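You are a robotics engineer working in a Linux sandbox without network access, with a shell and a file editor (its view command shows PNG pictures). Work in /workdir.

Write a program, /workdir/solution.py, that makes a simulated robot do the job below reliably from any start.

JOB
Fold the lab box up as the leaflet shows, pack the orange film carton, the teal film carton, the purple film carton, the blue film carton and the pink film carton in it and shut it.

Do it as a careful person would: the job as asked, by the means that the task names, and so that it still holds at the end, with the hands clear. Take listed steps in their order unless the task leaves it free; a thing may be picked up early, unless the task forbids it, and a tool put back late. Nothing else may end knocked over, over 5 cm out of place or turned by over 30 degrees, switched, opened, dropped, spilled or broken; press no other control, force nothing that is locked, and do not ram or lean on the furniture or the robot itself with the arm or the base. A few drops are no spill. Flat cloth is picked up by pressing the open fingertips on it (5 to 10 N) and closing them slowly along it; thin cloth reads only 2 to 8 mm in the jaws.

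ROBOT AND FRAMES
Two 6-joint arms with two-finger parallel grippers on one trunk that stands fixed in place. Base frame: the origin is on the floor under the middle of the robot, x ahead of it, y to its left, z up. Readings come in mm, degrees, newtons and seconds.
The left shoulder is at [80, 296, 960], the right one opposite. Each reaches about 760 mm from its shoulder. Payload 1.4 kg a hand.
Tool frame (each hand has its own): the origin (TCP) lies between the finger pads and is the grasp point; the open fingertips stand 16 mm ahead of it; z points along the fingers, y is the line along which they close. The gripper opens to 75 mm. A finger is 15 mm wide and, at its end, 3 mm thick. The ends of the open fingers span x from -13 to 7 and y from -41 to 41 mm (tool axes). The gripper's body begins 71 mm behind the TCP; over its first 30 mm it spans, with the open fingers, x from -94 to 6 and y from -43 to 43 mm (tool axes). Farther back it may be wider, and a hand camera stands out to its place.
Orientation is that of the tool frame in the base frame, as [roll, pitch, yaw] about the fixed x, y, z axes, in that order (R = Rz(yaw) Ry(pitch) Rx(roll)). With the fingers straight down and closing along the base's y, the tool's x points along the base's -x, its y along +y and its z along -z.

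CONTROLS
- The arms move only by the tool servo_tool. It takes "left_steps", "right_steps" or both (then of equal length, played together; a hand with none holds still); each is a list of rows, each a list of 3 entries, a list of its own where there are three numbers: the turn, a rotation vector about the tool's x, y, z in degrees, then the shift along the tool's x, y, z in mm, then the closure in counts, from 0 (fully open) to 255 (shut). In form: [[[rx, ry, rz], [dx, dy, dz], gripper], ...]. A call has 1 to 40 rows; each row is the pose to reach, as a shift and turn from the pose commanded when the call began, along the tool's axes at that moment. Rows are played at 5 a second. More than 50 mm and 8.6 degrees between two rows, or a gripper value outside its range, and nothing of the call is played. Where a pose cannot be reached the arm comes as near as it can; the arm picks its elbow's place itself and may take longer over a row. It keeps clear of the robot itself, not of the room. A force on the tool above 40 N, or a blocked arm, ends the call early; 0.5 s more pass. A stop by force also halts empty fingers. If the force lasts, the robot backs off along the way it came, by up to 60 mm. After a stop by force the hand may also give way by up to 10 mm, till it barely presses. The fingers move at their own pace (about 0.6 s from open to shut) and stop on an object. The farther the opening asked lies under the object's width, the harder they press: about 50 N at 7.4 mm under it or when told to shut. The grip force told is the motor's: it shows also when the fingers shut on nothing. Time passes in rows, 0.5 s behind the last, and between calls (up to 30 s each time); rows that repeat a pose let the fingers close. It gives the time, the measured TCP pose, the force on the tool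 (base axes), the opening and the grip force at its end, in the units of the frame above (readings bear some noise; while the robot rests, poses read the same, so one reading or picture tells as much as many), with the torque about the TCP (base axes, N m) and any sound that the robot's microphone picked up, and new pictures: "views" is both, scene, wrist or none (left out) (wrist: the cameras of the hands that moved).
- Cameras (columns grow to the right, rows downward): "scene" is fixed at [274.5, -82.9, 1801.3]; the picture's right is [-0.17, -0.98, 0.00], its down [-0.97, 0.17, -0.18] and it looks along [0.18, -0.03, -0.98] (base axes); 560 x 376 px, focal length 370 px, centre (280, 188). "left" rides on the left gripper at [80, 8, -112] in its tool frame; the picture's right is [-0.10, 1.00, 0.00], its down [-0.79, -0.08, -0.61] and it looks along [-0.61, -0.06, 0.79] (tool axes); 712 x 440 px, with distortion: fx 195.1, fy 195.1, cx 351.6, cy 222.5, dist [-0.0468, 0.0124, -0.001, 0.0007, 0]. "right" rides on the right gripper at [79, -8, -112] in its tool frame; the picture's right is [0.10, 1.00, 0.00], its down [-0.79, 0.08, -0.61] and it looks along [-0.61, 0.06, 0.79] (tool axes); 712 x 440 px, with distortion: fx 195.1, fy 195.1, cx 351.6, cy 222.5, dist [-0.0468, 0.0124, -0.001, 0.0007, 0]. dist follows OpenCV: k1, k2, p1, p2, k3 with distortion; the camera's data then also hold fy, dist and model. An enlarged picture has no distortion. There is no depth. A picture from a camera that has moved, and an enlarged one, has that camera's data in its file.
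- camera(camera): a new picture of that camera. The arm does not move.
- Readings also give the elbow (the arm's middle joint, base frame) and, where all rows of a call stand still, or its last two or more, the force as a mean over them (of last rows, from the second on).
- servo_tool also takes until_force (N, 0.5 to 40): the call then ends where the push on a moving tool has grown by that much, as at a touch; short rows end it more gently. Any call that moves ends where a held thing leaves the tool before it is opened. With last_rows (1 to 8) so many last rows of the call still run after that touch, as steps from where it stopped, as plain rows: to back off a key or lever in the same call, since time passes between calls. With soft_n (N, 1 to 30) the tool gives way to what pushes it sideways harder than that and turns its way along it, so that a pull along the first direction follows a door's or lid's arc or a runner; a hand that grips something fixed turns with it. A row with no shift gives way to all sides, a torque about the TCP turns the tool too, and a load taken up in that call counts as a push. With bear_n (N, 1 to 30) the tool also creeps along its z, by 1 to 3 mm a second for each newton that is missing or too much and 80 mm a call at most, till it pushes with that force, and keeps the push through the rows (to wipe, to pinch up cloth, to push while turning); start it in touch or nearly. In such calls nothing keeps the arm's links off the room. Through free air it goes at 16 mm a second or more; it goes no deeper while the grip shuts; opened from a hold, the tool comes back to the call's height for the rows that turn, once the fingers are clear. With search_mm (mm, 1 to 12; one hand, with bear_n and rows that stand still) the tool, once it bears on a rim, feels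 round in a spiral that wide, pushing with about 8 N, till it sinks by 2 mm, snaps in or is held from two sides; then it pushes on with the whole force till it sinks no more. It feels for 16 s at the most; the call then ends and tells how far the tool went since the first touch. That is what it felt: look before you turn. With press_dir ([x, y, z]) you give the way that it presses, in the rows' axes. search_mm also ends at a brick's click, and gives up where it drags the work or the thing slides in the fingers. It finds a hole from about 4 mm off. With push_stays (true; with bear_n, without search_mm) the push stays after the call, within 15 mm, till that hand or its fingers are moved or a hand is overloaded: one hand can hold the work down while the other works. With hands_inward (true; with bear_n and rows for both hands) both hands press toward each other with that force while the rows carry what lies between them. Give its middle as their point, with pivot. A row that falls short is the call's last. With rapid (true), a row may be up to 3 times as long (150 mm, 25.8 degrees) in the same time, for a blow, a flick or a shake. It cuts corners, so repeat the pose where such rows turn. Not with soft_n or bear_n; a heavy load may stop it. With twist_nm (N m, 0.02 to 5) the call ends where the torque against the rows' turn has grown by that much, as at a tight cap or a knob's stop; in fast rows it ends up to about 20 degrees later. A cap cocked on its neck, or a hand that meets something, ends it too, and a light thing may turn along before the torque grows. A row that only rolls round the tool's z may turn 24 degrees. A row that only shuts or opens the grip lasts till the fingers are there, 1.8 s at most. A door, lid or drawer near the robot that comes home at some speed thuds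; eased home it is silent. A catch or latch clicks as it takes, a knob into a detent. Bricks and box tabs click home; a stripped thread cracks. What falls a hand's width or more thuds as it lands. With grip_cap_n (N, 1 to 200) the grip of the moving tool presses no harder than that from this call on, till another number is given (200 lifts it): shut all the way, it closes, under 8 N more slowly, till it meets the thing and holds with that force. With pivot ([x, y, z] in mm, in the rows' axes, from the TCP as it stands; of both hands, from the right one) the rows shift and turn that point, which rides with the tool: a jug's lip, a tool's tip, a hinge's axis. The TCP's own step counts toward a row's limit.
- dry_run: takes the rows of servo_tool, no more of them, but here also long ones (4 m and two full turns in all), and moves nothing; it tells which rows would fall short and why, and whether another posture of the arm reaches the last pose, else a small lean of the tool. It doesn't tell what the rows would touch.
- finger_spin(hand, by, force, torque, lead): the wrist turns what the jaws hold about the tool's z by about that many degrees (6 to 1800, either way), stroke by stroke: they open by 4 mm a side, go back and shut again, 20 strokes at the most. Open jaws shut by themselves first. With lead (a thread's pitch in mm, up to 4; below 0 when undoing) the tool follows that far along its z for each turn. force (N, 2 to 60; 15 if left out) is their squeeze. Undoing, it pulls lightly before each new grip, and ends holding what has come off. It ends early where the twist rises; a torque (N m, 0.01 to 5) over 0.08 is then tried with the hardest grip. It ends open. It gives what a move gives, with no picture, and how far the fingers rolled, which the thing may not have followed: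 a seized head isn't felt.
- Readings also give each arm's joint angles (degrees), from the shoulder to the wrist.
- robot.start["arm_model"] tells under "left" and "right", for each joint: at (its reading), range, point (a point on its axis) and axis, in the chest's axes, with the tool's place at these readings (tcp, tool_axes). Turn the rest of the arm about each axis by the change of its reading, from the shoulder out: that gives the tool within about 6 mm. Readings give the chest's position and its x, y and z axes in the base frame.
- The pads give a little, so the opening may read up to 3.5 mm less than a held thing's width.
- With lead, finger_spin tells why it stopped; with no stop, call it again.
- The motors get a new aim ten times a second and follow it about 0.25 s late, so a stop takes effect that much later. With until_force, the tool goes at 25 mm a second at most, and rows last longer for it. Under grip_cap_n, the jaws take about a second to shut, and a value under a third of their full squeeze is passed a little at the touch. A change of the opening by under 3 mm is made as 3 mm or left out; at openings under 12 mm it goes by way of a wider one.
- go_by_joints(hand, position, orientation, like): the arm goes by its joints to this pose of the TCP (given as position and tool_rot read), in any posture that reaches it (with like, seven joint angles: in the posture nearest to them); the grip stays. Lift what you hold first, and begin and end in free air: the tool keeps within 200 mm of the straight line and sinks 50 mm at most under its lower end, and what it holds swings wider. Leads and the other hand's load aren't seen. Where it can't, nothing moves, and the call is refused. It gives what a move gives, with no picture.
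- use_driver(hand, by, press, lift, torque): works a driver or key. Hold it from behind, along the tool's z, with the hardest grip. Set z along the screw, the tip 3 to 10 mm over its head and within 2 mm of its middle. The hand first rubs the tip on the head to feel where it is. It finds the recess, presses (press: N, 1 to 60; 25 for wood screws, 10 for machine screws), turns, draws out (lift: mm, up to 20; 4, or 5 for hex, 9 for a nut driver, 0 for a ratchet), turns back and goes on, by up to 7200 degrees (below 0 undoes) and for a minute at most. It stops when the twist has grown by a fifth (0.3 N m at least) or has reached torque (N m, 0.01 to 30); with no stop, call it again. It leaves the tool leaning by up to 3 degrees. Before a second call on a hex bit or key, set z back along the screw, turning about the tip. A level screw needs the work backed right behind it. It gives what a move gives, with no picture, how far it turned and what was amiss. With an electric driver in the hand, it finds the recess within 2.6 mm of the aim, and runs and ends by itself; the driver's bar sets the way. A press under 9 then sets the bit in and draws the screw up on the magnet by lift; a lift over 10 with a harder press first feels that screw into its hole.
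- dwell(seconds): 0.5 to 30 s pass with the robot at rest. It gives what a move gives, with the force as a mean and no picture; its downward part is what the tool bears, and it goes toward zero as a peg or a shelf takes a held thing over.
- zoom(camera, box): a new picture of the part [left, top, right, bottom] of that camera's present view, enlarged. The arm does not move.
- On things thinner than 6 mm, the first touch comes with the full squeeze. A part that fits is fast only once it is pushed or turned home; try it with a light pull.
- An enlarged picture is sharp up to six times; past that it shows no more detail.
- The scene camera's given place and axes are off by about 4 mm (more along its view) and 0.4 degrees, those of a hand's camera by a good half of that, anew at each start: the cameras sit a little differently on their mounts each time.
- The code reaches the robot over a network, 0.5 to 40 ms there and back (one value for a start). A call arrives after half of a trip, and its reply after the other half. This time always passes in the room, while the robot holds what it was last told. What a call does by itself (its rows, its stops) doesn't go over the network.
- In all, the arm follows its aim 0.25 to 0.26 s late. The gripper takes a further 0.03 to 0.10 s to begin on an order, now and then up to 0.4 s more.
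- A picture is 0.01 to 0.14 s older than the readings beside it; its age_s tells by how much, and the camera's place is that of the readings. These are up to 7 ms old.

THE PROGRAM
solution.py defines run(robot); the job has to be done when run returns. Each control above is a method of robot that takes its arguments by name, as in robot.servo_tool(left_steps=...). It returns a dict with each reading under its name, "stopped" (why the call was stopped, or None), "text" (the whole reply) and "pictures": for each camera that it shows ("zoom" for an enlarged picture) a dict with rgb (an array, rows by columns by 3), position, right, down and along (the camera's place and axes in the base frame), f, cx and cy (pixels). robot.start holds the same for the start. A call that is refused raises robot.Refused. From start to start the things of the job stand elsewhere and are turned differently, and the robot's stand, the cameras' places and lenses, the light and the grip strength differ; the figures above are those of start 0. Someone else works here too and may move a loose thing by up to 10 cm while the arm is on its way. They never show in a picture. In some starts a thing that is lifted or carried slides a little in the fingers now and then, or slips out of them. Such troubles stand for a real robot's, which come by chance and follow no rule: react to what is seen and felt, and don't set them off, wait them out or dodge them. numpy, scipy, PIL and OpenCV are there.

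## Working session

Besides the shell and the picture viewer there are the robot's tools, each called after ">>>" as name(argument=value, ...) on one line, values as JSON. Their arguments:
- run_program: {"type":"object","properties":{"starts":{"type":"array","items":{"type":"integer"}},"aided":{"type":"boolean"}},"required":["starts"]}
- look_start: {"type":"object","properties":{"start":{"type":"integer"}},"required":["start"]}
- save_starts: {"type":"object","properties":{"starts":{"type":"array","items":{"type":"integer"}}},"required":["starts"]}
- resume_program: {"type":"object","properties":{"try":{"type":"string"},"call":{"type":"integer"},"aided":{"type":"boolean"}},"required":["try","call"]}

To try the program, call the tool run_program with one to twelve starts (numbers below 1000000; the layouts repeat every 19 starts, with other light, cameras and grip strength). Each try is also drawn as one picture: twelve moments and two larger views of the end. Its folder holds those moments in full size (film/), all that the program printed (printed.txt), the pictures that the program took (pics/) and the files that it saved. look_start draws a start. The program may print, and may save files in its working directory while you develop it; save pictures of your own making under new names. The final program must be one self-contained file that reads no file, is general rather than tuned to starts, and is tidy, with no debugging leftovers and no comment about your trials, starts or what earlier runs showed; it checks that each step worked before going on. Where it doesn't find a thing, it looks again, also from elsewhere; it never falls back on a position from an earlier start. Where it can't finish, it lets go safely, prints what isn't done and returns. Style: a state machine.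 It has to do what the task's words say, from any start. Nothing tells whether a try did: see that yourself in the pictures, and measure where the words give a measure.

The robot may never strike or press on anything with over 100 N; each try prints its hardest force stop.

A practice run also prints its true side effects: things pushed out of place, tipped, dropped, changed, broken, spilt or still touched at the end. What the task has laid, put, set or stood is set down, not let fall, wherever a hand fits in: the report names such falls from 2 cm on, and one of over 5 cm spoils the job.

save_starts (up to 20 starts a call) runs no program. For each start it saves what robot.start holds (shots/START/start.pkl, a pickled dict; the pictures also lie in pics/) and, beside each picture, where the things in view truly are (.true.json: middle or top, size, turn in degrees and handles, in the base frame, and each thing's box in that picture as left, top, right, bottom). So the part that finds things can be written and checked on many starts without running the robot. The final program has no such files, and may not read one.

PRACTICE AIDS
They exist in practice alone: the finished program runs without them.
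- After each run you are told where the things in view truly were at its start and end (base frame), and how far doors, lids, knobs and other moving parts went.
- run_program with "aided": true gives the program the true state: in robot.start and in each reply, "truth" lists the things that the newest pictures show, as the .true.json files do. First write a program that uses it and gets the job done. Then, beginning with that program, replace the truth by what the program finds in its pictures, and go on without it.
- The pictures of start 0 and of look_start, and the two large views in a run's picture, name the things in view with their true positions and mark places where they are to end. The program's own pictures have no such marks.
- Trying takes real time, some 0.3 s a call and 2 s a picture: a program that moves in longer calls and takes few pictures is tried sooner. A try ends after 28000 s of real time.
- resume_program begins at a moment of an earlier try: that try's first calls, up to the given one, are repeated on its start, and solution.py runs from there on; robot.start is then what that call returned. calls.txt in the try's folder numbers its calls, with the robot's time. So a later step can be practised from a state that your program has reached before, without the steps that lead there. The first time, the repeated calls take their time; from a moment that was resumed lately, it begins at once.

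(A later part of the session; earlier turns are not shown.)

```bash
cd /workdir && ./lg
```

```text
== 097_start0
# clear_space 66 t=86 pick 66 blue r c28 [558 -39 23]; pick 87 teal l c27 [618 211 92];
-> no 54.9 pick 92 teal l c27 [617 190 90];
held 100 [0. 0. 0.] [0. 0. 0.] [18 5 -9 2] 1
TIGHT 101 {'joint': -2} clear_space>lay_down>travel
held 104 [1.4 0. 0. ] [0. 0. 0.] [ -7 -2 -10 3] 1
put 112 True [268 416 740 -90] [-8 0 0 2] pick 112 purple l c28 [595 80 6];
-> no 52.2 pick 115 purple l c28 [588 59 4];
held 123 [0. 0. 0.] [0. 0. 0.] [ 8 19 -9 3] 2
held 126 [0. 0. 0.] [0. 0. 0.] [-10 2 -11 3] 1
put 134 True [328 416 740 -75] [-10 4 0 2] pick 134 pink r c116 [ 726 -151 48];
-> no 75.0 pick 161 pink r c134 [ 732 -150 47];
-> no 75.0 pick 186 pink r c134 [ 731 -150 46];
-> no 75.0 pick 211 pink r c134 [ 731 -151 45];
-> no 75.0 pick 236 pink r c134 [ 731 -151 46];
-> no 75.0 pick 261 pink r c134 [ 733 -151 46];
-> no 75.0 pick 286 pink r c134 [ 734 -152 46];
-> no 75.0 pick 311 pink r c134 [ 732 -153 49];
-> no 75.0 pick 336 pink r c134 [ 732 -151 46];
-> no 75.0 pick 361 pink r c89 [ 705 -170 44];
-> no 75.0 pick 386 pink r c134 [ 731 -153 48];
-> no 75.0 pick 411 pink r c116 [ 729 -154 48];
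-> no 75.0 pick 436 pink r c134 [ 732 -153 48];
-> no 75.0 pick 461 pink r c134 [ 732 -151 47];
-> no 75.0 pick 486 pink r c134 [ 731 -151 44];
-> no 75.0 pick 511 pink r c96 [ 709 -171 96];
-> no 72.0 pick 514 pink r c116 [ 724 -151 47];
-> no 75.0 pick 539 pink r c134 [ 735 -151 46];
-> no 75.0 pick 564 pink r c134 [ 732 -151 48];
-> no 75.0 pick 589 pink r c89 [ 705 -169 45];
-> no 75.0 pick 614 pink r c134 [ 732 -150 46];
-> no 75.0 pick 639 pink r c134 [ 731 -150 44];
-> no 75.0 pick 664 pink r c96 [ 706 -169 102];
-> no 72.0 pick 667 pink r c116 [ 727 -156 48];
-> no 75.0 pick 692 pink r c134 [ 733 -152 47];
-> no 75.0 pick 717 pink r c116 [ 729 -154 49];
-> no 75.0 pick 742 pink r c134 [ 734 -152 49];
-> no 75.0 pick 767 pink r c134 [ 731 -150 46];
-> no 75.0 pick 792 pink r c134 [ 732 -150 46];
-> no 75.0 pick 817 pink r c96 [ 707 -170 -76];
-> no 72.0 pick 820 pink r c116 [ 726 -156 -132];
-> no 75.0 pick 845 pink r c134 [ 731 -153 48];
-> no 75.0 pick 870 pink r c89 [ 706 -168 40];
-> no 66.9 pick 873 pink r c116 [ 722 -155 47];
-> no 75.0 pick 898 pink r c134 [ 731 -150 50];
-> no 75.0 pick 923 pink r c134 [ 732 -150 47];
-> no 75.0 pick 948 pink r c134 [ 733 -151 47];
-> no 75.0 pick 973 pink r c134 [ 732 -152 47];
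-> no 75.0 pick 998 pink r c134 [ 734 -151 46];
-> no 75.0 pick 1023 pink r c134 [ 733 -152 46];
-> no 75.0 pick 1048 pink r c134 [ 732 -151 48];
-> no 75.0 pick 1073 pink r c134 [ 732 -151 47];
-> no 75.0 pick 1098 pink r c134 [ 731 -150 49];
-> no 75.0 pick 1123 pink r c134 [ 731 -154 48];
-> no 75.0 pick 1148 pink r c134 [ 733 -150 46];
-> no 75.0 pick 1173 pink r c89 [ 705 -169 39];
-> no 75.0 pick 1198 pink r c134 [ 733 -150 46];
-> no 75.0 pick 1223 pink r c134 [ 733 -149 46];
-> no 75.0 pick 1248 pink r c134 [ 731 -150 46];
-> no 75.0 pick 1273 pink r c96 [ 709 -171 -78];
-> no 72.0 pick 1276 pink r c116 [ 726 -156 -132];
-> no 75.0 pick 1301 pink r c134 [ 732 -152 49];
-> no 75.0 pick 1326 pink r c134 [ 732 -152 46];
-> no 75.0 pick 1351 pink r c134 [ 733 -152 50];
-> no 75.0 pick 1376 pink r c134 [ 731 -151 47];
-> no 75.0 pick 1401 pink r c134 [ 732 -153 48];
-> no 75.0 pick 1426 pink r c116 [ 730 -153 48];
-> no 75.0 pick 1451 pink r c89 [ 706 -169 40];
-> no 75.0 pick 1476 pink r c134 [ 732 -150 46];
-> no 75.0 pick 1501 pink r c134 [ 732 -152 49];
-> no 75.0 pick 1526 pink r c96 [ 707 -170 -80];
-> no 72.0 pick 1529 pink r c116 [ 726 -149 -133];
-> no 75.0 pick 1554 pink r c134 [ 732 -150 47];
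-> no 75.0 pick 1579 pink r c134 [ 732 -150 49];
-> no 75.0 pick 1604 pink r c89 [ 703 -169 44];
-> no 75.0 pick 1629 pink r c134 [ 732 -150 46];
-> no 75.0 pick 1654 pink r c134 [ 732 -152 49];
-> no 75.0 pick 1679 pink r c134 [ 733 -153 46];
-> no 75.0 pick 1704 pink r c134 [ 732 -151 46];
-> no 75.0 pick 1729 pink r c134 [ 731 -150 44];
-> no 75.0 pick 1754 pink r c134 [ 732 -150 48];
-> no 75.0 pick 1779 pink r c134 [ 732 -151 47];
-> no 75.0 pick 1804 pink r c134 [ 731 -152 46];
-> no 75.0 pick 1829 pink r c134 [ 732 -151 48];
-> no 75.0 pick 1854 pink r c134 [ 731 -150 46];
-> no 75.0 pick 1879 pink r c134 [ 733 -150 46];
-> no 75.0 pick 1904 pink r c96 [ 704 -169 -77];
-> no 72.0 pick 1907 pink r c116 [ 726 -150 -135];
-> no 75.0 pick 1932 pink r c134 [ 734 -150 45];
-> no 75.0 pick 1957 pink r c134 [ 732 -151 46];
-> no 75.0 pick 1982 pink r c96 [ 707 -163 -74];
-> no 72.0 pick 1985 pink r c116 [ 726 -156 -132];
-> no 75.0 pick 2010 pink r c89 [ 705 -168 40];
-> no 75.0 pick 2035 pink r c134 [ 732 -151 46];
-> no 75.0
TROUBLE 2060 None
END 2067 t=2912
== 097_start1
# clear_space 66 t=86 pick 66 orange l c0 [394 199 43];
held 79 [-0.3 0. 0. ] [0. 0. 0.] [ 9 -1 0 -2] 0
put 87 True [448 284 740 -90] [ 8 0 0 -1] pick 87 blue r c15 [ 524 -120 -19]; pick 110 pink r c0 [ 520 -267 -8]; pick 131 teal l c28 [577 62 102];
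-> no 52.6 pick 136 teal l c28 [582 75 102];
TIGHT 145 {'joint': -7} clear_space>pick
held 146 [0. 0. 0.] [0. 0. 0.] [-12 6 -7 -2] 1
held 149 [0. 0. 0.] [0. 0. 0.] [10 -2 -8 -2] 2
put 156 True [532 176 740 -90] [ 8 -2 0 -1] pick 156 purple l c38 [576 -35 115];
-> no 52.3 pick 159 purple l c38 [581 -22 118];
held 169 [0. 0. 0.] [0. 0. 0.] [-10 8 -11 -2] 2
held 172 [0. 0. 0.] [0. 0. 0.] [ 8 0 -13 -2] 3
# place_blank 179 t=246
# lift_sides 201 t=296 FS 12/12; FS 25/26;
TEXT 239 row 11 (left hand): LEFT lift_sides>lift>stroke FS 35/32; NS 11/13;
TEXT 262 row 17 (left hand): LEFT lift_sides>lift>stroke NS 16/14; NS 30/28;
# fold_sides 280 t=491 >156
look 295 r 0.87 139 FS 87/87 FFE -20/-13 FBE -12/-13 >156 NS 92/86 NFE -10/-10 NBE -1/-10;
# fold_ears 320 t=603 NBE -1/-10; >130
look 336 r 0.92 139 [-5 -1 0] FS 75/? FBE 78/81 NBE -1/-10 >138
look 344 r 1.00 152 [-4 -1 0] NS 82/76 NBE 87/83 >130 FS 79/77 FFE 82/82; >138 NS 76/74 NFE 88/87; FS 90/88; NS 88/86;
# roll_front_wall 380 t=784 inner 8/7; inner 21/22;
TEXT 431 row 9 (left hand): LEFT roll_front_wall>press_tabs>persist
TEXT 439 heard: click, click roll_front_wall>press_tabs>persist
# square_back_ears 445 t=944 FBE 82/80 NBE 81/83; >133 FS 91/? FBE 90/90; >142 NS 90/89 NBE 91/93;
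# crease_lid 473 t=1024 flap 11/14;
TEXT 513 row 8 (right hand): LEFT crease_lid>lift>stroke flap 20/22; flap 33/34; NW 9/13; NW 27/27; NW 37/36; >112 flap 60/59; >150 NW 93/93; FW 12/13; FW 27/27; FW 37/36; >147 FW 86/87; >153
look 678 r 1.00 154 [-4 -1 0] FW 89/102
# raise_back_wall 678 t=1547 FW 89/102; back 38/?;
# pack 719 t=1636 pick 719 orange l c0 [448 284 -90];
put 738 True [303 -12 743 -90] [2 7 0 0] pick 738 teal l c0 [532 176 -90]; NBE 93/86; pick 756 purple l c0 [508 284 -90]; NBE 93/86;
held 770 [0. 0. 0.] [0. 0. 0.] [ 1 1 -8 0] 1
put 778 True [347 -12 743 -90] [-4 7 0 0] pick 778 blue r c0 [ 460 -316 45];
look 791 r 0.70 115 NBE 93/86 pick 798 pink r c0 [ 532 -280 30];
held 808 [11.9 0. 0. ] [0. 0. 0.] [-8 0 7 0] 1
look 811 r 0.78 140 NBE 93/86
# shut 820 t=1787 lid 58/57 flap 68/60 FW 89/102; lid 67/65 flap 67/60 FW 89/102; lid 91/95 FW 89/101;
END 854 t=1868 flap 85 inner 104 NFE 90 rim 75 lid 95 NW 89 FW 101 back 88 front 90 NS 90 FFE 90 FS 90 NBE 90 FBE 89
== 097_start2
# clear_space 66 t=85 pick 66 teal l c78 [651 123 -97];
-> no 61.0 pick 69 teal l c78 [674 206 -89];
TROUBLE 77 the teal carton slipped out clear_space>pick>in_hand
TIGHT 80 {'joint': -2} withdraw>rest>travel pick 104 teal l c27 [590 88 85];
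-> no 55.0 pick 109 teal l c83 [615 165 94];
-> no 58.0 pick 112 orange l c28 [568 203 128];
-> no 52.0 pick 115 teal l c27 [616 167 95];
held 125 [0. 0. 0.] [0. 0. 0.] [-65 33 -9 -8] 2
held 128 [0. 0. 0.] [0. 0. 0.] [59 -7 -6 -8] 1
put 134 True [448 284 740 -90] [59 -7 0 -8] pick 134 purple r c38 [625 -6 9];
-> no 75.0 pick 161 purple l c65 [662 76 18];
held 173 [0. 0. 0.] [0. 0. 0.] [-51 -66 -12 -2] 1
held 176 [0. 0. 0.] [0. 0. 0.] [ 34 -28 -10 -1] 1
put 184 True [316 404 740 -30] [ 37 -28 0 -3] pick 184 blue r c15 [ 594 -191 -49];
held 194 [0. 0. 0.] [0. 0. 0.] [ 0 -2 -9 0] 1 pick 205 pink r c38 [ 701 -305 4];
held 213 [0. 0. 0.] [0. 0. 0.] [ 3 -4 -13 0] 2
held 216 [0. 0. 0.] [0. 0. 0.] [ 8 1 -13 0] 2
put 224 True [ 520 -316 740 75] [10 -1 0 0]
# place_blank 224 t=329
# lift_sides 247 t=379
look 263 l 0.84 189 FS 13/13
look 277 l 0.82 174 FS 25/27
TEXT 285 row 3 (left hand): LEFT lift_sides>lift>stroke
look 289 l 0.78 144 FS 31/29
look 302 l 0.88 287 NS 5/14 NS 20/22;
TEXT 324 row 9 (left hand): LEFT lift_sides>lift>stroke NS 26/28;
TEXT 336 row 7 (left hand): LEFT lift_sides>lift>stroke NS 30/31;
TEXT 348 row 8 (left hand): LEFT lift_sides>lift>stroke NS 33/34;
# fold_sides 352 t=628 >156
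look 367 r 0.84 138 FS 89/90 FFE -20/-24 FBE -21/-23 >156
look 392 r 0.64 184 [-9 0 2] NS 107/87 NFE 4/-12 NBE -8/-12
# fold_ears 392 t=739
look 398 l NO 0.52 129 [-19 9 0] NS 105/87 NFE 3/-12 >130
look 408 r 0.66 128 [-9 1 2] FS 72/79 FBE 41/81 NS 107/87 NFE 4/-12 >130
look 416 r 0.73 151 [-4 1 0] FS 78/79 FBE 85/86 NS 107/87 NFE 4/-12 >138
look 424 r 0.95 118 [-7 -1 1] NS 93/87 NFE 4/-12 NBE 8/5 >138 NS 82/77 NFE 4/-12 NBE 88/83; NFE 4/-12; >130
look 448 l 0.89 127 FS 80/77 FFE 84/83 >138 NS 78/76 NFE 85/85; FS 94/90; NS 90/87;
# roll_front_wall 468 t=981 inner 7/7; inner 13/13;
TEXT 508 row 3 (left hand): LEFT roll_front_wall>roll_front>persist
TIGHT 515 {'gap': -12} roll_front_wall>press_tabs>persist
TIGHT 516 {'gap': -11} roll_front_wall>press_tabs>persist
TEXT 516 left hand out of reach: row 1 (row 1: the arm would meet the other arm; short by 14.0 mm and 2.0 degrees) roll_front_wall>press_tabs>persist
TIGHT 517 {'gap': -9} roll_front_wall>press_tabs>persist
TIGHT 519 {'gap': -16} roll_front_wall>press_tabs>persist
TIGHT 520 {'gap': -19} roll_front_wall>press_tabs>persist
TEXT 520 left hand out of reach: row 1 (row 1: the arm would meet the other arm; short by 4.0 mm and 1.0 degrees) roll_front_wall>press_tabs>persist
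TIGHT 521 {'gap': -12} roll_front_wall>press_tabs>persist
TIGHT 523 {'gap': -18} roll_front_wall>press_tabs>persist
TEXT 523 right hand out of reach: row 14 (row 14: the arm would meet the other arm; short by 3.0 mm and 0.0 degrees) roll_front_wall>press_tabs>persist
TEXT 525 right hand out of reach: row 3 (row 3: the arm would meet the other arm; short by 7.0 mm and 0.0 degrees) roll_front_wall>press_tabs>persist
TIGHT 528 {'gap': -7} roll_front_wall>press_tabs>persist
TEXT 528 right hand out of reach: row 13 (row 13: the arm would meet the other arm; short by 7.0 mm and 0.0 degrees) roll_front_wall>press_tabs>persist
TIGHT 530 {'gap': -8} roll_front_wall>press_tabs>persist
TEXT 530 right hand out of reach: row 1 (row 1: the arm would meet the other arm; short by 14.0 mm and 1.0 degrees) roll_front_wall>press_tabs>persist
TEXT 531 row 1 (left hand): the arm was blocked (arm near the other arm); CPM roll_front_wall>press_tabs>persist
TROUBLE 531 row 1 (left hand): the arm was blocked (arm near the other arm); the commanded pose is now the measured one roll_front_wall>press_tabs>persist front 93/52;
look 545 l 0.95 173 [-3 6 0] front 93/52
look 559 r 0.96 68 [-4 6 -1] front 83/41 FFE 90/108 NFE 90/109
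TIGHT 560 {'gap': -8} roll_front_wall>press_tabs>persist
TIGHT 562 {'gap': -21} roll_front_wall>press_tabs>persist
TEXT 562 right hand out of reach: row 12 (row 12: the arm would meet the other arm; short by 13.0 mm and 1.0 degrees) roll_front_wall>press_tabs>persist
TIGHT 563 {'gap': -20} roll_front_wall>press_tabs>persist
TEXT 563 right hand out of reach: row 1 (row 1: the arm would meet the other arm; short by 21.0 mm and 2.0 degrees) roll_front_wall>press_tabs>persist
TROUBLE 563 a pose was out of reach roll_front_wall>press_tabs>persist front 82/41;
look 577 l 0.90 124 [-4 16 0] front 82/41
look 591 r 0.77 73 [-4 17 -1] front 87/31
TIGHT 594 {'gap': -20} roll_front_wall>press_tabs>persist
TEXT 594 right hand out of reach: row 12 (row 12: the arm would meet the other arm; short by 12.0 mm and 1.0 degrees) roll_front_wall>press_tabs>persist
TIGHT 595 {'gap': -17} roll_front_wall>press_tabs>persist
TEXT 595 right hand out of reach: row 1 (row 1: the arm would meet the other arm; short by 20.0 mm and 2.0 degrees) roll_front_wall>press_tabs>persist
TROUBLE 595 a pose was out of reach roll_front_wall>press_tabs>persist
look 604 r 0.91 115 [-3 7 -1] front 87/40
look 609 l 0.85 138 [-2 15 0] front 87/40
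look 623 r 0.81 72 [-2 16 -1] front 85/29
TIGHT 624 {'gap': -7} roll_front_wall>press_tabs>persist
TIGHT 626 {'gap': -21} roll_front_wall>press_tabs>persist
TEXT 626 right hand out of reach: row 12 (row 12: the arm would meet the other arm; short by 14.0 mm and 1.0 degrees) roll_front_wall>press_tabs>persist
TIGHT 627 {'gap': -18} roll_front_wall>press_tabs>persist
TEXT 627 right hand out of reach: row 1 (row 1: the arm would meet the other arm; short by 17.0 mm and 2.0 degrees) roll_front_wall>press_tabs>persist
TROUBLE 627 a pose was out of reach roll_front_wall>press_tabs>persist
TROUBLE 633 None
END 640 t=1357 NFE 85 inner 61 NBE 83 rim 55 front 39 NS 87 FFE 86 FS 90 FBE 85
== 097_start3
# clear_space 66 t=85 pick 66 teal l c0 [476 235 126];
-> no 52.0 pick 69 teal l c0 [477 255 125];
held 79 [-0.6 0. 0. ] [0. 0. 0.] [-11 12 -3 -2] 1
held 82 [-1.2 0. 0. ] [0. 0. 0.] [17 -1 -2 -2] 1
put 90 True [448 284 740 -90] [16 0 0 -2] pick 90 purple r c0 [ 522 -165 102]; pick 113 blue r c0 [ 479 -290 74]; pick 134 orange l c28 [585 68 15];
-> no 52.3 pick 139 orange l c28 [594 86 17];
held 147 [-1.5 0. 0. ] [0. 0. 0.] [-12 -17 -3 -2] 1
held 150 [0. 0. 0.] [0. 0. 0.] [23 -7 -2 -2] 1
put 158 True [532 140 740 -90] [23 -1 0 -2] pick 158 pink r c42 [599 -64 -91];
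-> no 64.2 pick 163 pink r c51 [613 -62 -91];
TIGHT 172 {'joint': -2} clear_space>pick
held 173 [0. 0. 0.] [0. 0. 0.] [ 10 -13 -16 -1] 3
TIGHT 174 {'joint': -2} clear_space>lay_down>travel
held 176 [0. 0. 0.] [0. 0. 0.] [ 2 0 -11 -1] 4
# place_blank 184 t=244
# lift_sides 207 t=297 FS 12/12; FS 31/26; NS 12/13;
TEXT 258 row 10 (left hand): LEFT lift_sides>lift>stroke NS 24/22; NS 36/34;
# fold_sides 276 t=470 >156 FS 89/88 FFE -20/-14 FBE -13/-14; >156 NS 91/86 NFE -7/-9 NBE -7/-9;
# fold_ears 327 t=603 >130 FS 74/? FBE 80/82; >138 NS 80/76 NBE 89/87; >130 FS 78/76 FFE 84/84; >138 NS 75/73 NFE 87/86; FS 90/88; NS 87/86;
# roll_front_wall 387 t=783 inner 10/10; inner 21/23;
TEXT 435 row 9 (left hand): LEFT roll_front_wall>press_tabs>persist
TIGHT 436 {'gap': -8} roll_front_wall>press_tabs>persist
TIGHT 437 {'gap': -10} roll_front_wall>press_tabs>persist
TIGHT 440 {'gap': -9} roll_front_wall>press_tabs>persist
TEXT 440 right hand out of reach: row 14 (row 14: the arm would meet the other arm; short by 5.0 mm and 0.0 degrees) roll_front_wall>press_tabs>persist
TEXT 441 left hand out of reach: row 1 (row 1: the arm would meet the other arm; short by 7.0 mm and 1.0 degrees) roll_front_wall>press_tabs>persist
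TEXT 442 right hand out of reach: row 1 (row 1: the arm would meet the other arm; short by 20.0 mm and 1.0 degrees) roll_front_wall>press_tabs>persist
TEXT 445 right hand out of reach: row 14 (row 14: the arm would meet the other arm; short by 3.0 mm and 0.0 degrees) roll_front_wall>press_tabs>persist
< truncated lines 249-254 >
...bs>persist
TEXT 453 row 1 (left hand): the arm was blocked (hand on something outside); CPM roll_front_wall>press_tabs>persist
TROUBLE 453 row 1 (left hand): the arm was blocked (hand on something outside); the commanded pose is now the measured one roll_front_wall>press_tabs>persist
look 462 r 0.86 117 front 92/52 front 92/52;
look 481 r 0.89 53 [-1 4 0] front 95/40 FFE 90/106 NFE 90/106
TIGHT 484 {'gap': -13} roll_front_wall>press_tabs>persist
TEXT 484 right hand out of reach: row 14 (row 14: the arm would meet the other arm; short by 7.0 mm and 0.0 degrees) roll_front_wall>press_tabs>persist
TEXT 486 right hand out of reach: row 1 (row 1: the arm would meet the other arm; short by 12.0 mm and 1.0 degrees) roll_front_wall>press_tabs>persist
TIGHT 488 {'gap': -11} roll_front_wall>press_tabs>persist
TEXT 488 right hand out of reach: row 17 (row 17: the arm would meet the other arm; short by 6.0 mm and 0.0 degrees) roll_front_wall>press_tabs>persist
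TIGHT 490 {'gap': -11} roll_front_wall>press_tabs>persist
TEXT 490 right hand out of reach: row 1 (row 1: the arm would meet the other arm; short by 20.0 mm and 2.0 degrees) roll_front_wall>press_tabs>persist
TIGHT 493 {'gap': -14} roll_front_wall>press_tabs>persist
TIGHT 494 {'gap': -14} roll_front_wall>press_tabs>persist
TEXT 494 left hand out of reach: row 1 (row 1: the arm would meet the other arm; short by 26.0 mm and 1.0 degrees) roll_front_wall>press_tabs>persist
TEXT 495 left hand out of reach: row 4 (row 4: the arm would meet the other arm; short by 3.0 mm and 0.0 degrees) roll_front_wall>press_tabs>persist
TROUBLE 495 a pose was out of reach roll_front_wall>press_tabs>persist
TEXT 496 left hand out of reach: row 1 (row 1: the arm would meet the other arm; short by 9.0 mm and 1.0 degrees) withdraw
look 504 r 0.70 117 [-3 -6 -1] FS 90/79 FFE 90/84
look 509 l 0.90 143 [ 2 20 0] front 95/41 FS 90/79 FFE 90/84
look 523 r 0.67 52 [-1 24 0] front 89/49
TIGHT 524 {'gap': -8} roll_front_wall>press_tabs>persist
TIGHT 526 {'gap': -17} roll_front_wall>press_tabs>persist
TEXT 526 right hand out of reach: row 13 (row 13: the arm would meet the other arm; short by 6.0 mm and 0.0 degrees) roll_front_wall>press_tabs>persist
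TEXT 528 right hand out of reach: row 1 (row 1: the arm would meet the other arm; short by 15.0 mm and 2.0 degrees) roll_front_wall>press_tabs>persist
TIGHT 529 {'gap': -7} roll_front_wall>press_tabs>persist
TIGHT 530 {'gap': -16} roll_front_wall>press_tabs>persist
TEXT 530 right hand out of reach: row 19 (row 19: the arm would meet the other arm; short by 9.0 mm and 1.0 degrees) roll_front_wall>press_tabs>persist
TEXT 531 left hand out of reach: row 1 (row 1: the arm would meet the other arm; short by 14.0 mm and 3.0 degrees) roll_front_wall>press_tabs>persist
TIGHT 532 {'gap': -11} roll_front_wall>press_tabs>persist
TEXT 532 right hand out of reach: row 2 (row 2: the arm would meet the other arm; short by 4.0 mm and 1.0 degrees) roll_front_wall>press_tabs>persist
TIGHT 535 {'gap': -8} roll_front_wall>press_tabs>persist
TEXT 535 right hand out of reach: row 14 (row 14: the arm would meet the other arm; short by 9.0 mm and 1.0 degrees) roll_front_wall>press_tabs>persist
TEXT 537 right hand out of reach: row 1 (row 1: the arm would meet the other arm; short by 9.0 mm and 1.0 degrees) roll_front_wall>press_tabs>persist
TEXT 540 right hand out of reach: row 13 (row 13: the arm would meet the other arm; short by 13.0 mm and 1.0 degrees) roll_front_wall>press_tabs>persist
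TROUBLE 543 the tabs did not click roll_front_wall
look 552 r 0.65 97 [-4 12 0] front 89/34 FFE 90/84
look 557 l 0.61 145 [ 0 24 0] front 89/34 FFE 90/84
look 571 r 0.56 41 [10 27 0] front 91/25
TROUBLE 589 the tabs did not click roll_front_wall
TROUBLE 595 None
END 602 t=1255 FBE 81 FS 73 NBE 86 NFE 86 rim 39 front 33 inner 74 NS 84 FFE 84
== 097_start4
# clear_space 66 t=86 pick 66 orange l c15 [513 88 20];
held 74 [0. 0. 0.] [0. 0. 0.] [-7 -4 -8 -1] 1 pick 85 purple l c15 [504 17 -12];
held 93 [0. 0. 0.] [0. 0. 0.] [-10 -7 -9 -1] 2 pick 104 blue r c0 [484 -86 -10];
-> no 60.9 pick 109 blue r c0 [500 -91 -11];
-> no 60.9 pick 112 blue r c15 [506 -95 -11];
-> no 60.9 pick 115 blue r c0 [485 -85 -11];
-> no 60.9 pick 118 blue r c15 [500 -91 -10];
-> no 60.9 pick 121 blue r c0 [485 -84 -10];
-> no 60.9 pick 124 blue r c0 [500 -92 -11];
-> no 60.9 pick 127 blue r c15 [504 -94 -11];
-> no 60.9 pick 130 blue r c0 [485 -85 -9];
-> no 60.9 pick 133 blue r c15 [502 -92 -11];
-> no 60.9 pick 136 blue r c0 [485 -84 -10];
-> no 60.9 pick 139 blue r c0 [500 -92 -11];
-> no 60.9 pick 142 blue r c15 [504 -94 -11];
-> no 60.9 pick 145 blue r c0 [485 -84 -10];
-> no 60.9 pick 148 blue r c15 [500 -92 -10];
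-> no 60.9 pick 151 blue r c0 [485 -84 -10];
-> no 60.9 pick 154 blue r c0 [500 -92 -11];
-> no 60.9 pick 157 blue r c15 [506 -94 -11];
-> no 60.9 pick 160 blue r c0 [486 -84 -10];
-> no 60.9 pick 163 blue r c0 [500 -91 -11];
-> no 60.9 pick 166 blue r c15 [506 -96 -12];
-> no 60.9 pick 169 blue r c0 [485 -85 -10];
-> no 60.9 pick 172 blue r c15 [501 -91 -11];
-> no 60.9 pick 175 blue r c0 [485 -85 -10];
-> no 60.9 pick 178 blue r c15 [500 -91 -10];
-> no 60.9 pick 181 blue r c0 [485 -84 -10];
-> no 60.9 pick 184 blue r c15 [501 -92 -10];
-> no 60.9 pick 187 blue r c0 [485 -85 -10];
-> no 60.9 pick 190 blue r c15 [500 -91 -10];
-> no 60.9 pick 193 blue r c0 [485 -85 -10];
-> no 60.9 pick 196 blue r c0 [500 -91 -10];
-> no 60.9 pick 199 blue r c15 [505 -95 -11];
-> no 60.9 pick 202 blue r c0 [485 -84 -10];
-> no 60.9 pick 205 blue r c15 [501 -92 -11];
-> no 60.9 pick 208 blue r c0 [485 -84 -9];
-> no 60.9 pick 211 blue r c15 [500 -91 -10];
-> no 60.9 pick 214 blue r c0 [485 -84 -10];
-> no 60.9 pick 217 blue r c15 [500 -92 -10];
-> no 60.9 pick 220 blue r c0 [485 -85 -10];
-> no 60.9 pick 223 blue r c0 [501 -92 -12];
-> no 60.9 pick 226 blue r c15 [506 -95 -11];
-> no 60.9 pick 229 blue r c0 [485 -84 -10];
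-> no 60.9 pick 232 blue r c15 [501 -92 -11];
-> no 60.9 pick 235 blue r c0 [485 -84 -10];
-> no 60.9 pick 238 blue r c0 [500 -92 -10];
-> no 60.9 pick 241 blue r c15 [505 -94 -11];
-> no 60.9 pick 244 blue r c0 [485 -84 -10];
-> no 60.9 pick 247 blue r c15 [500 -91 -10];
-> no 60.9 pick 250 blue r c0 [485 -84 -10];
-> no 60.9 pick 253 blue r c0 [500 -92 -11];
-> no 60.9 pick 256 blue r c15 [505 -94 -10];
-> no 60.9 pick 259 blue r c0 [486 -84 -10];
-> no 60.9 pick 262 blue r c15 [502 -92 -11];
-> no 60.9 pick 265 blue r c0 [485 -84 -9];
-> no 60.9 pick 268 blue r c15 [500 -91 -10];
-> no 60.9 pick 271 blue r c0 [486 -84 -9];
-> no 60.9 pick 274 blue r c0 [501 -92 -11];
-> no 60.9 pick 277 blue r c15 [505 -95 -11];
-> no 60.9 pick 280 blue r c0 [485 -85 -10];
-> no 60.9 pick 283 blue r c15 [501 -92 -10];
-> no 60.9 pick 286 blue r c0 [485 -85 -10];
-> no 60.9 pick 289 blue r c15 [501 -91 -11];
-> no 60.9 pick 292 blue r c0 [485 -84 -9];
-> no 60.9 pick 295 blue r c0 [500 -92 -11];
-> no 60.9 pick 298 blue r c15 [505 -94 -11];
-> no 60.9 pick 301 blue r c0 [486 -85 -10];
-> no 60.9 pick 304 blue r c15 [502 -93 -11];
-> no 60.9 pick 307 blue r c0 [485 -85 -10];
-> no 60.9 pick 310 blue r c0 [500 -92 -11];
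-> no 60.9 pick 313 blue r c15 [505 -94 -11];
-> no 60.9 pick 316 blue r c0 [485 -84 -9];
-> no 60.9 pick 319 blue r c15 [501 -92 -11];
-> no 60.9 pick 322 blue r c0 [485 -84 -10];
-> no 60.9 pick 325 blue r c15 [501 -92 -11];
-> no 60.9 pick 328 blue r c0 [486 -84 -9];
-> no 60.9 pick 331 blue r c15 [501 -92 -11];
-> no 60.9 pick 334 blue r c0 [485 -85 -10];
-> no 60.9 pick 337 blue r c0 [501 -92 -11];
-> no 60.9 pick 340 blue r c15 [506 -94 -11];
-> no 60.9 pick 343 blue r c0 [485 -85 -10];
-> no 60.9 pick 346 blue r c0 [501 -92 -11];
-> no 60.9 pick 349 blue r c15 [505 -95 -12];
-> no 60.9 pick 352 blue r c0 [485 -84 -10];
-> no 60.9 pick 355 blue r c15 [501 -92 -11];
-> no 60.9 pick 358 blue r c0 [485 -85 -10];
-> no 60.9 pick 361 blue r c0 [500 -91 -10];
-> no 60.9 pick 364 blue r c15 [507 -96 -11];
-> no 60.9
TROUBLE 367 None
END 374 t=445
== 097_start6
# clear_space 66 t=84 pick 66 purple l c0 [492 33 45];
-> no 52.0 pick 69 purple l c0 [498 42 47];
held 83 [2.1 0. 0. ] [0. 0. 0.] [ 8 3 -1 -1] 1
put 91 True [268 440 740 -90] [ 6 7 0 -1] pick 91 pink r c15 [499 -83 34];
held 104 [-4.6 0. 0. ] [0. 0. 0.] [ 9 1 -6 -1] 1 pick 112 teal l c28 [588 142 -6];
-> no 52.5 pick 117 teal l c28 [592 161 -5];
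-> no 52.5 pick 120 teal l c55 [592 163 -6];
held 130 [0. 0. 0.] [0. 0. 0.] [ -2 -18 -6 -2] 1
held 133 [0. 0. 0.] [0. 0. 0.] [-12 0 -10 -3] 3
put 139 True [460 284 740 75] [-10 0 0 -2]
# place_blank 139 t=184
# lift_sides 238 t=385
look 254 l 0.99 192 [ 4 4 -1] FS 12/12 FS 24/26;
TEXT 276 row 8 (left hand): LEFT lift_sides>lift>stroke
look 280 l 0.99 145 [ 4 3 -1] FS 33/30 NS 7/13; NS 21/21; NS 33/33;
# fold_sides 320 t=591 >156 FS 89/89 FFE -20/-20 FBE -18/-20; >156
look 360 r 0.69 185 [-6 1 1] NS 106/86 NFE 3/-10 NBE -8/-10
# fold_ears 360 t=702
look 366 l 0.66 142 [-4 2 0] NS 106/86 NFE 3/-10 >130
look 376 r 0.81 150 FS 78/? FBE 80/81 NS 106/86 NFE 2/-10 >138
look 384 r 0.71 138 [-8 0 -2] NS 94/86 NFE 2/-10 NBE 7/4 >138
look 392 r 0.97 156 [-4 2 0] NS 80/76 NFE 2/-10 NBE 88/85 NFE 2/-10; >130 FS 81/77 FFE 82/81; >138 NS 75/73 NFE 85/86; FS 92/90; NS 89/86;
# roll_front_wall 428 t=913 inner 9/8; inner 21/22;
TIGHT 476 {'gap': -7} roll_front_wall>press_tabs>persist
TIGHT 479 {'gap': -7} roll_front_wall>press_tabs>persist
TIGHT 483 {'gap': -12} roll_front_wall>press_tabs>persist
TEXT 483 right hand out of reach: row 14 (row 14: the arm would meet the other arm; short by 5.0 mm and 0.0 degrees) roll_front_wall>press_tabs>persist
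TEXT 485 right hand out of reach: row 2 (row 2: the arm would meet the other arm; short by 5.0 mm and 1.0 degrees) roll_front_wall>press_tabs>persist
TEXT 488 right hand out of reach: row 13 (row 13: the arm would meet the other arm; short by 4.0 mm and 0.0 degrees) roll_front_wall>press_tabs>persist
TEXT 489 left hand out of reach: row 1 (row 1: the arm would meet the other arm; short by 10.0 mm and 1.0 degrees) roll_front_wall>press_tabs>persist
TEXT 490 right hand out of reach: row 1 (row 1: the arm would meet the other arm; short by 20.0 mm and 2.0 degrees) roll_front_wall>press_tabs>persist
TIGHT 491 {'gap': -8} roll_front_wall>press_tabs>persist
TEXT 491 row 2 (left hand): the arm was blocked (hand on something outside); CPM roll_front_wall>press_tabs>persist
TROUBLE 491 row 2 (left hand): the arm was blocked (hand on something outside); the commanded pose is now the measured one roll_front_wall>press_tabs>persist front 93/52; front 93/52;
look 519 r 0.80 60 [-1 6 -1] front 97/41 FFE 90/111 NFE 90/112
TIGHT 522 {'gap': -14} roll_front_wall>press_tabs>persist
TEXT 522 right hand out of reach: row 13 (row 13: the arm would meet the other arm; short by 3.0 mm and 0.0 degrees) roll_front_wall>press_tabs>persist
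TIGHT 523 {'gap': -9} roll_front_wall>press_tabs>persist
TEXT 523 right hand out of reach: row 1 (row 1: the arm would meet the other arm; short by 15.0 mm and 2.0 degrees) roll_front_wall>press_tabs>persist
TROUBLE 523 a pose was out of reach roll_front_wall>press_tabs>persist
look 532 r NO 0.32 108 [ 2 35 -29] front 96/52
look 537 l 0.84 160 [0 5 1] front 97/52 back -0/10
TIGHT 546 {'gap': -11} roll_front_wall>roll_front>persist
TIGHT 547 {'gap': -34} roll_front_wall>roll_front>persist
TEXT 547 the left forearm leant on something, up to 9 N roll_front_wall>roll_front>persist
TEXT 547 row 7 (right hand): the force on the tool passed its limit at 40 N (the readings are from after the stop); CPM roll_front_wall>roll_front>persist
TIGHT 548 {'gap': -36} roll_front_wall>roll_front>persist
TEXT 548 left hand out of reach: row 1 (row 1: the arm would meet the other arm; short by 9.0 mm and 1.0 degrees) roll_front_wall>roll_front>persist
TROUBLE 548 a pose was out of reach roll_front_wall>roll_front>persist
TIGHT 549 {'gap': -12} withdraw
TEXT 549 left hand out of reach: row 1 (row 1: the arm would meet the other arm; short by 8.0 mm and 1.0 degrees) withdraw
TIGHT 550 {'gap': -17} withdraw>rest>travel
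look 557 r 0.61 122 [-2 0 -7] FFE 90/83
look 562 l 0.77 160 [-1 17 -1] front 96/37 back -0/10 FFE 90/83
look 576 r 0.74 68 [ 5 16 2] front 88/34
TIGHT 577 {'joint': -15} roll_front_wall>press_tabs>persist
TIGHT 579 {'gap': -14, 'joint': -16} roll_front_wall>press_tabs>persist
TEXT 579 right hand out of reach: row 12 (row 12: the arm would meet the other arm; short by 6.0 mm and 0.0 degrees) roll_front_wall>press_tabs>persist
TIGHT 581 {'joint': -15} roll_front_wall>press_tabs>persist
TEXT 581 right hand out of reach: row 2 (row 2: the arm would meet the other arm; short by 23.0 mm and 2.0 degrees) roll_front_wall>press_tabs>persist
TIGHT 583 {'gap': -14, 'joint': -15} roll_front_wall>press_tabs>persist
TEXT 583 right hand out of reach: row 12 (row 12: the arm would meet the other arm; short by 7.0 mm and 0.0 degrees) roll_front_wall>press_tabs>persist
TIGHT 585 {'joint': -16} roll_front_wall>press_tabs>persist
TIGHT 587 {'gap': -13, 'joint': -17} roll_front_wall>press_tabs>persist
TEXT 587 right hand out of reach: row 13 (row 13: the arm would meet the other arm; short by 5.0 mm and 0.0 degrees) roll_front_wall>press_tabs>persist
TIGHT 589 {'joint': -14} roll_front_wall>press_tabs>persist
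TIGHT 591 {'gap': -14, 'joint': -15} roll_front_wall>press_tabs>persist
TEXT 591 right hand out of reach: row 9 (row 9: the arm would meet the other arm; short by 6.0 mm and 0.0 degrees) roll_front_wall>press_tabs>persist
TIGHT 592 {'gap': -7, 'joint': -15} roll_front_wall>press_tabs>persist
TEXT 592 right hand out of reach: row 5 (row 5: the arm would meet the other arm; short by 4.0 mm and 0.0 degrees) roll_front_wall>press_tabs>persist
TEXT 593 left hand out of reach: row 1 (row 1: the arm would meet the other arm; short by 8.0 mm and 1.0 degrees) roll_front_wall>press_tabs>persist
TIGHT 594 {'joint': -30} roll_front_wall>press_tabs>persist
TEXT 594 right hand out of reach: row 1 (row 1: the arm would meet the other arm; short by 20.0 mm and 2.0 degrees) roll_front_wall>press_tabs>persist
TIGHT 595 {'joint': -30} roll_front_wall>press_tabs>persist
TEXT 595 left hand out of reach: row 1 (row 1: the arm would meet the other arm; short by 7.0 mm and 1.0 degrees) roll_front_wall>press_tabs>persist
TEXT 596 left hand out of reach: row 1 (row 1: the arm would meet the other arm; short by 10.0 mm and 2.0 degrees) roll_front_wall>press_tabs>set_jaws
TROUBLE 596 the tabs did not click roll_front_wall
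TEXT 597 left hand out of reach: row 1 (row 1: the arm would meet the other arm; short by 10.0 mm and 2.0 degrees) withdraw
TIGHT 600 {'joint': -26} withdraw
TEXT 600 right hand out of reach: row 2 (row 2: the arm is stretched; short by 36.0 mm and 4.0 degrees) withdraw
TROUBLE 602 None
END 609 t=1306 FBE 81 inner 74 NBE 84 rim 40 front 31 FFE 81 FS 85 NFE 85 NS 85
```

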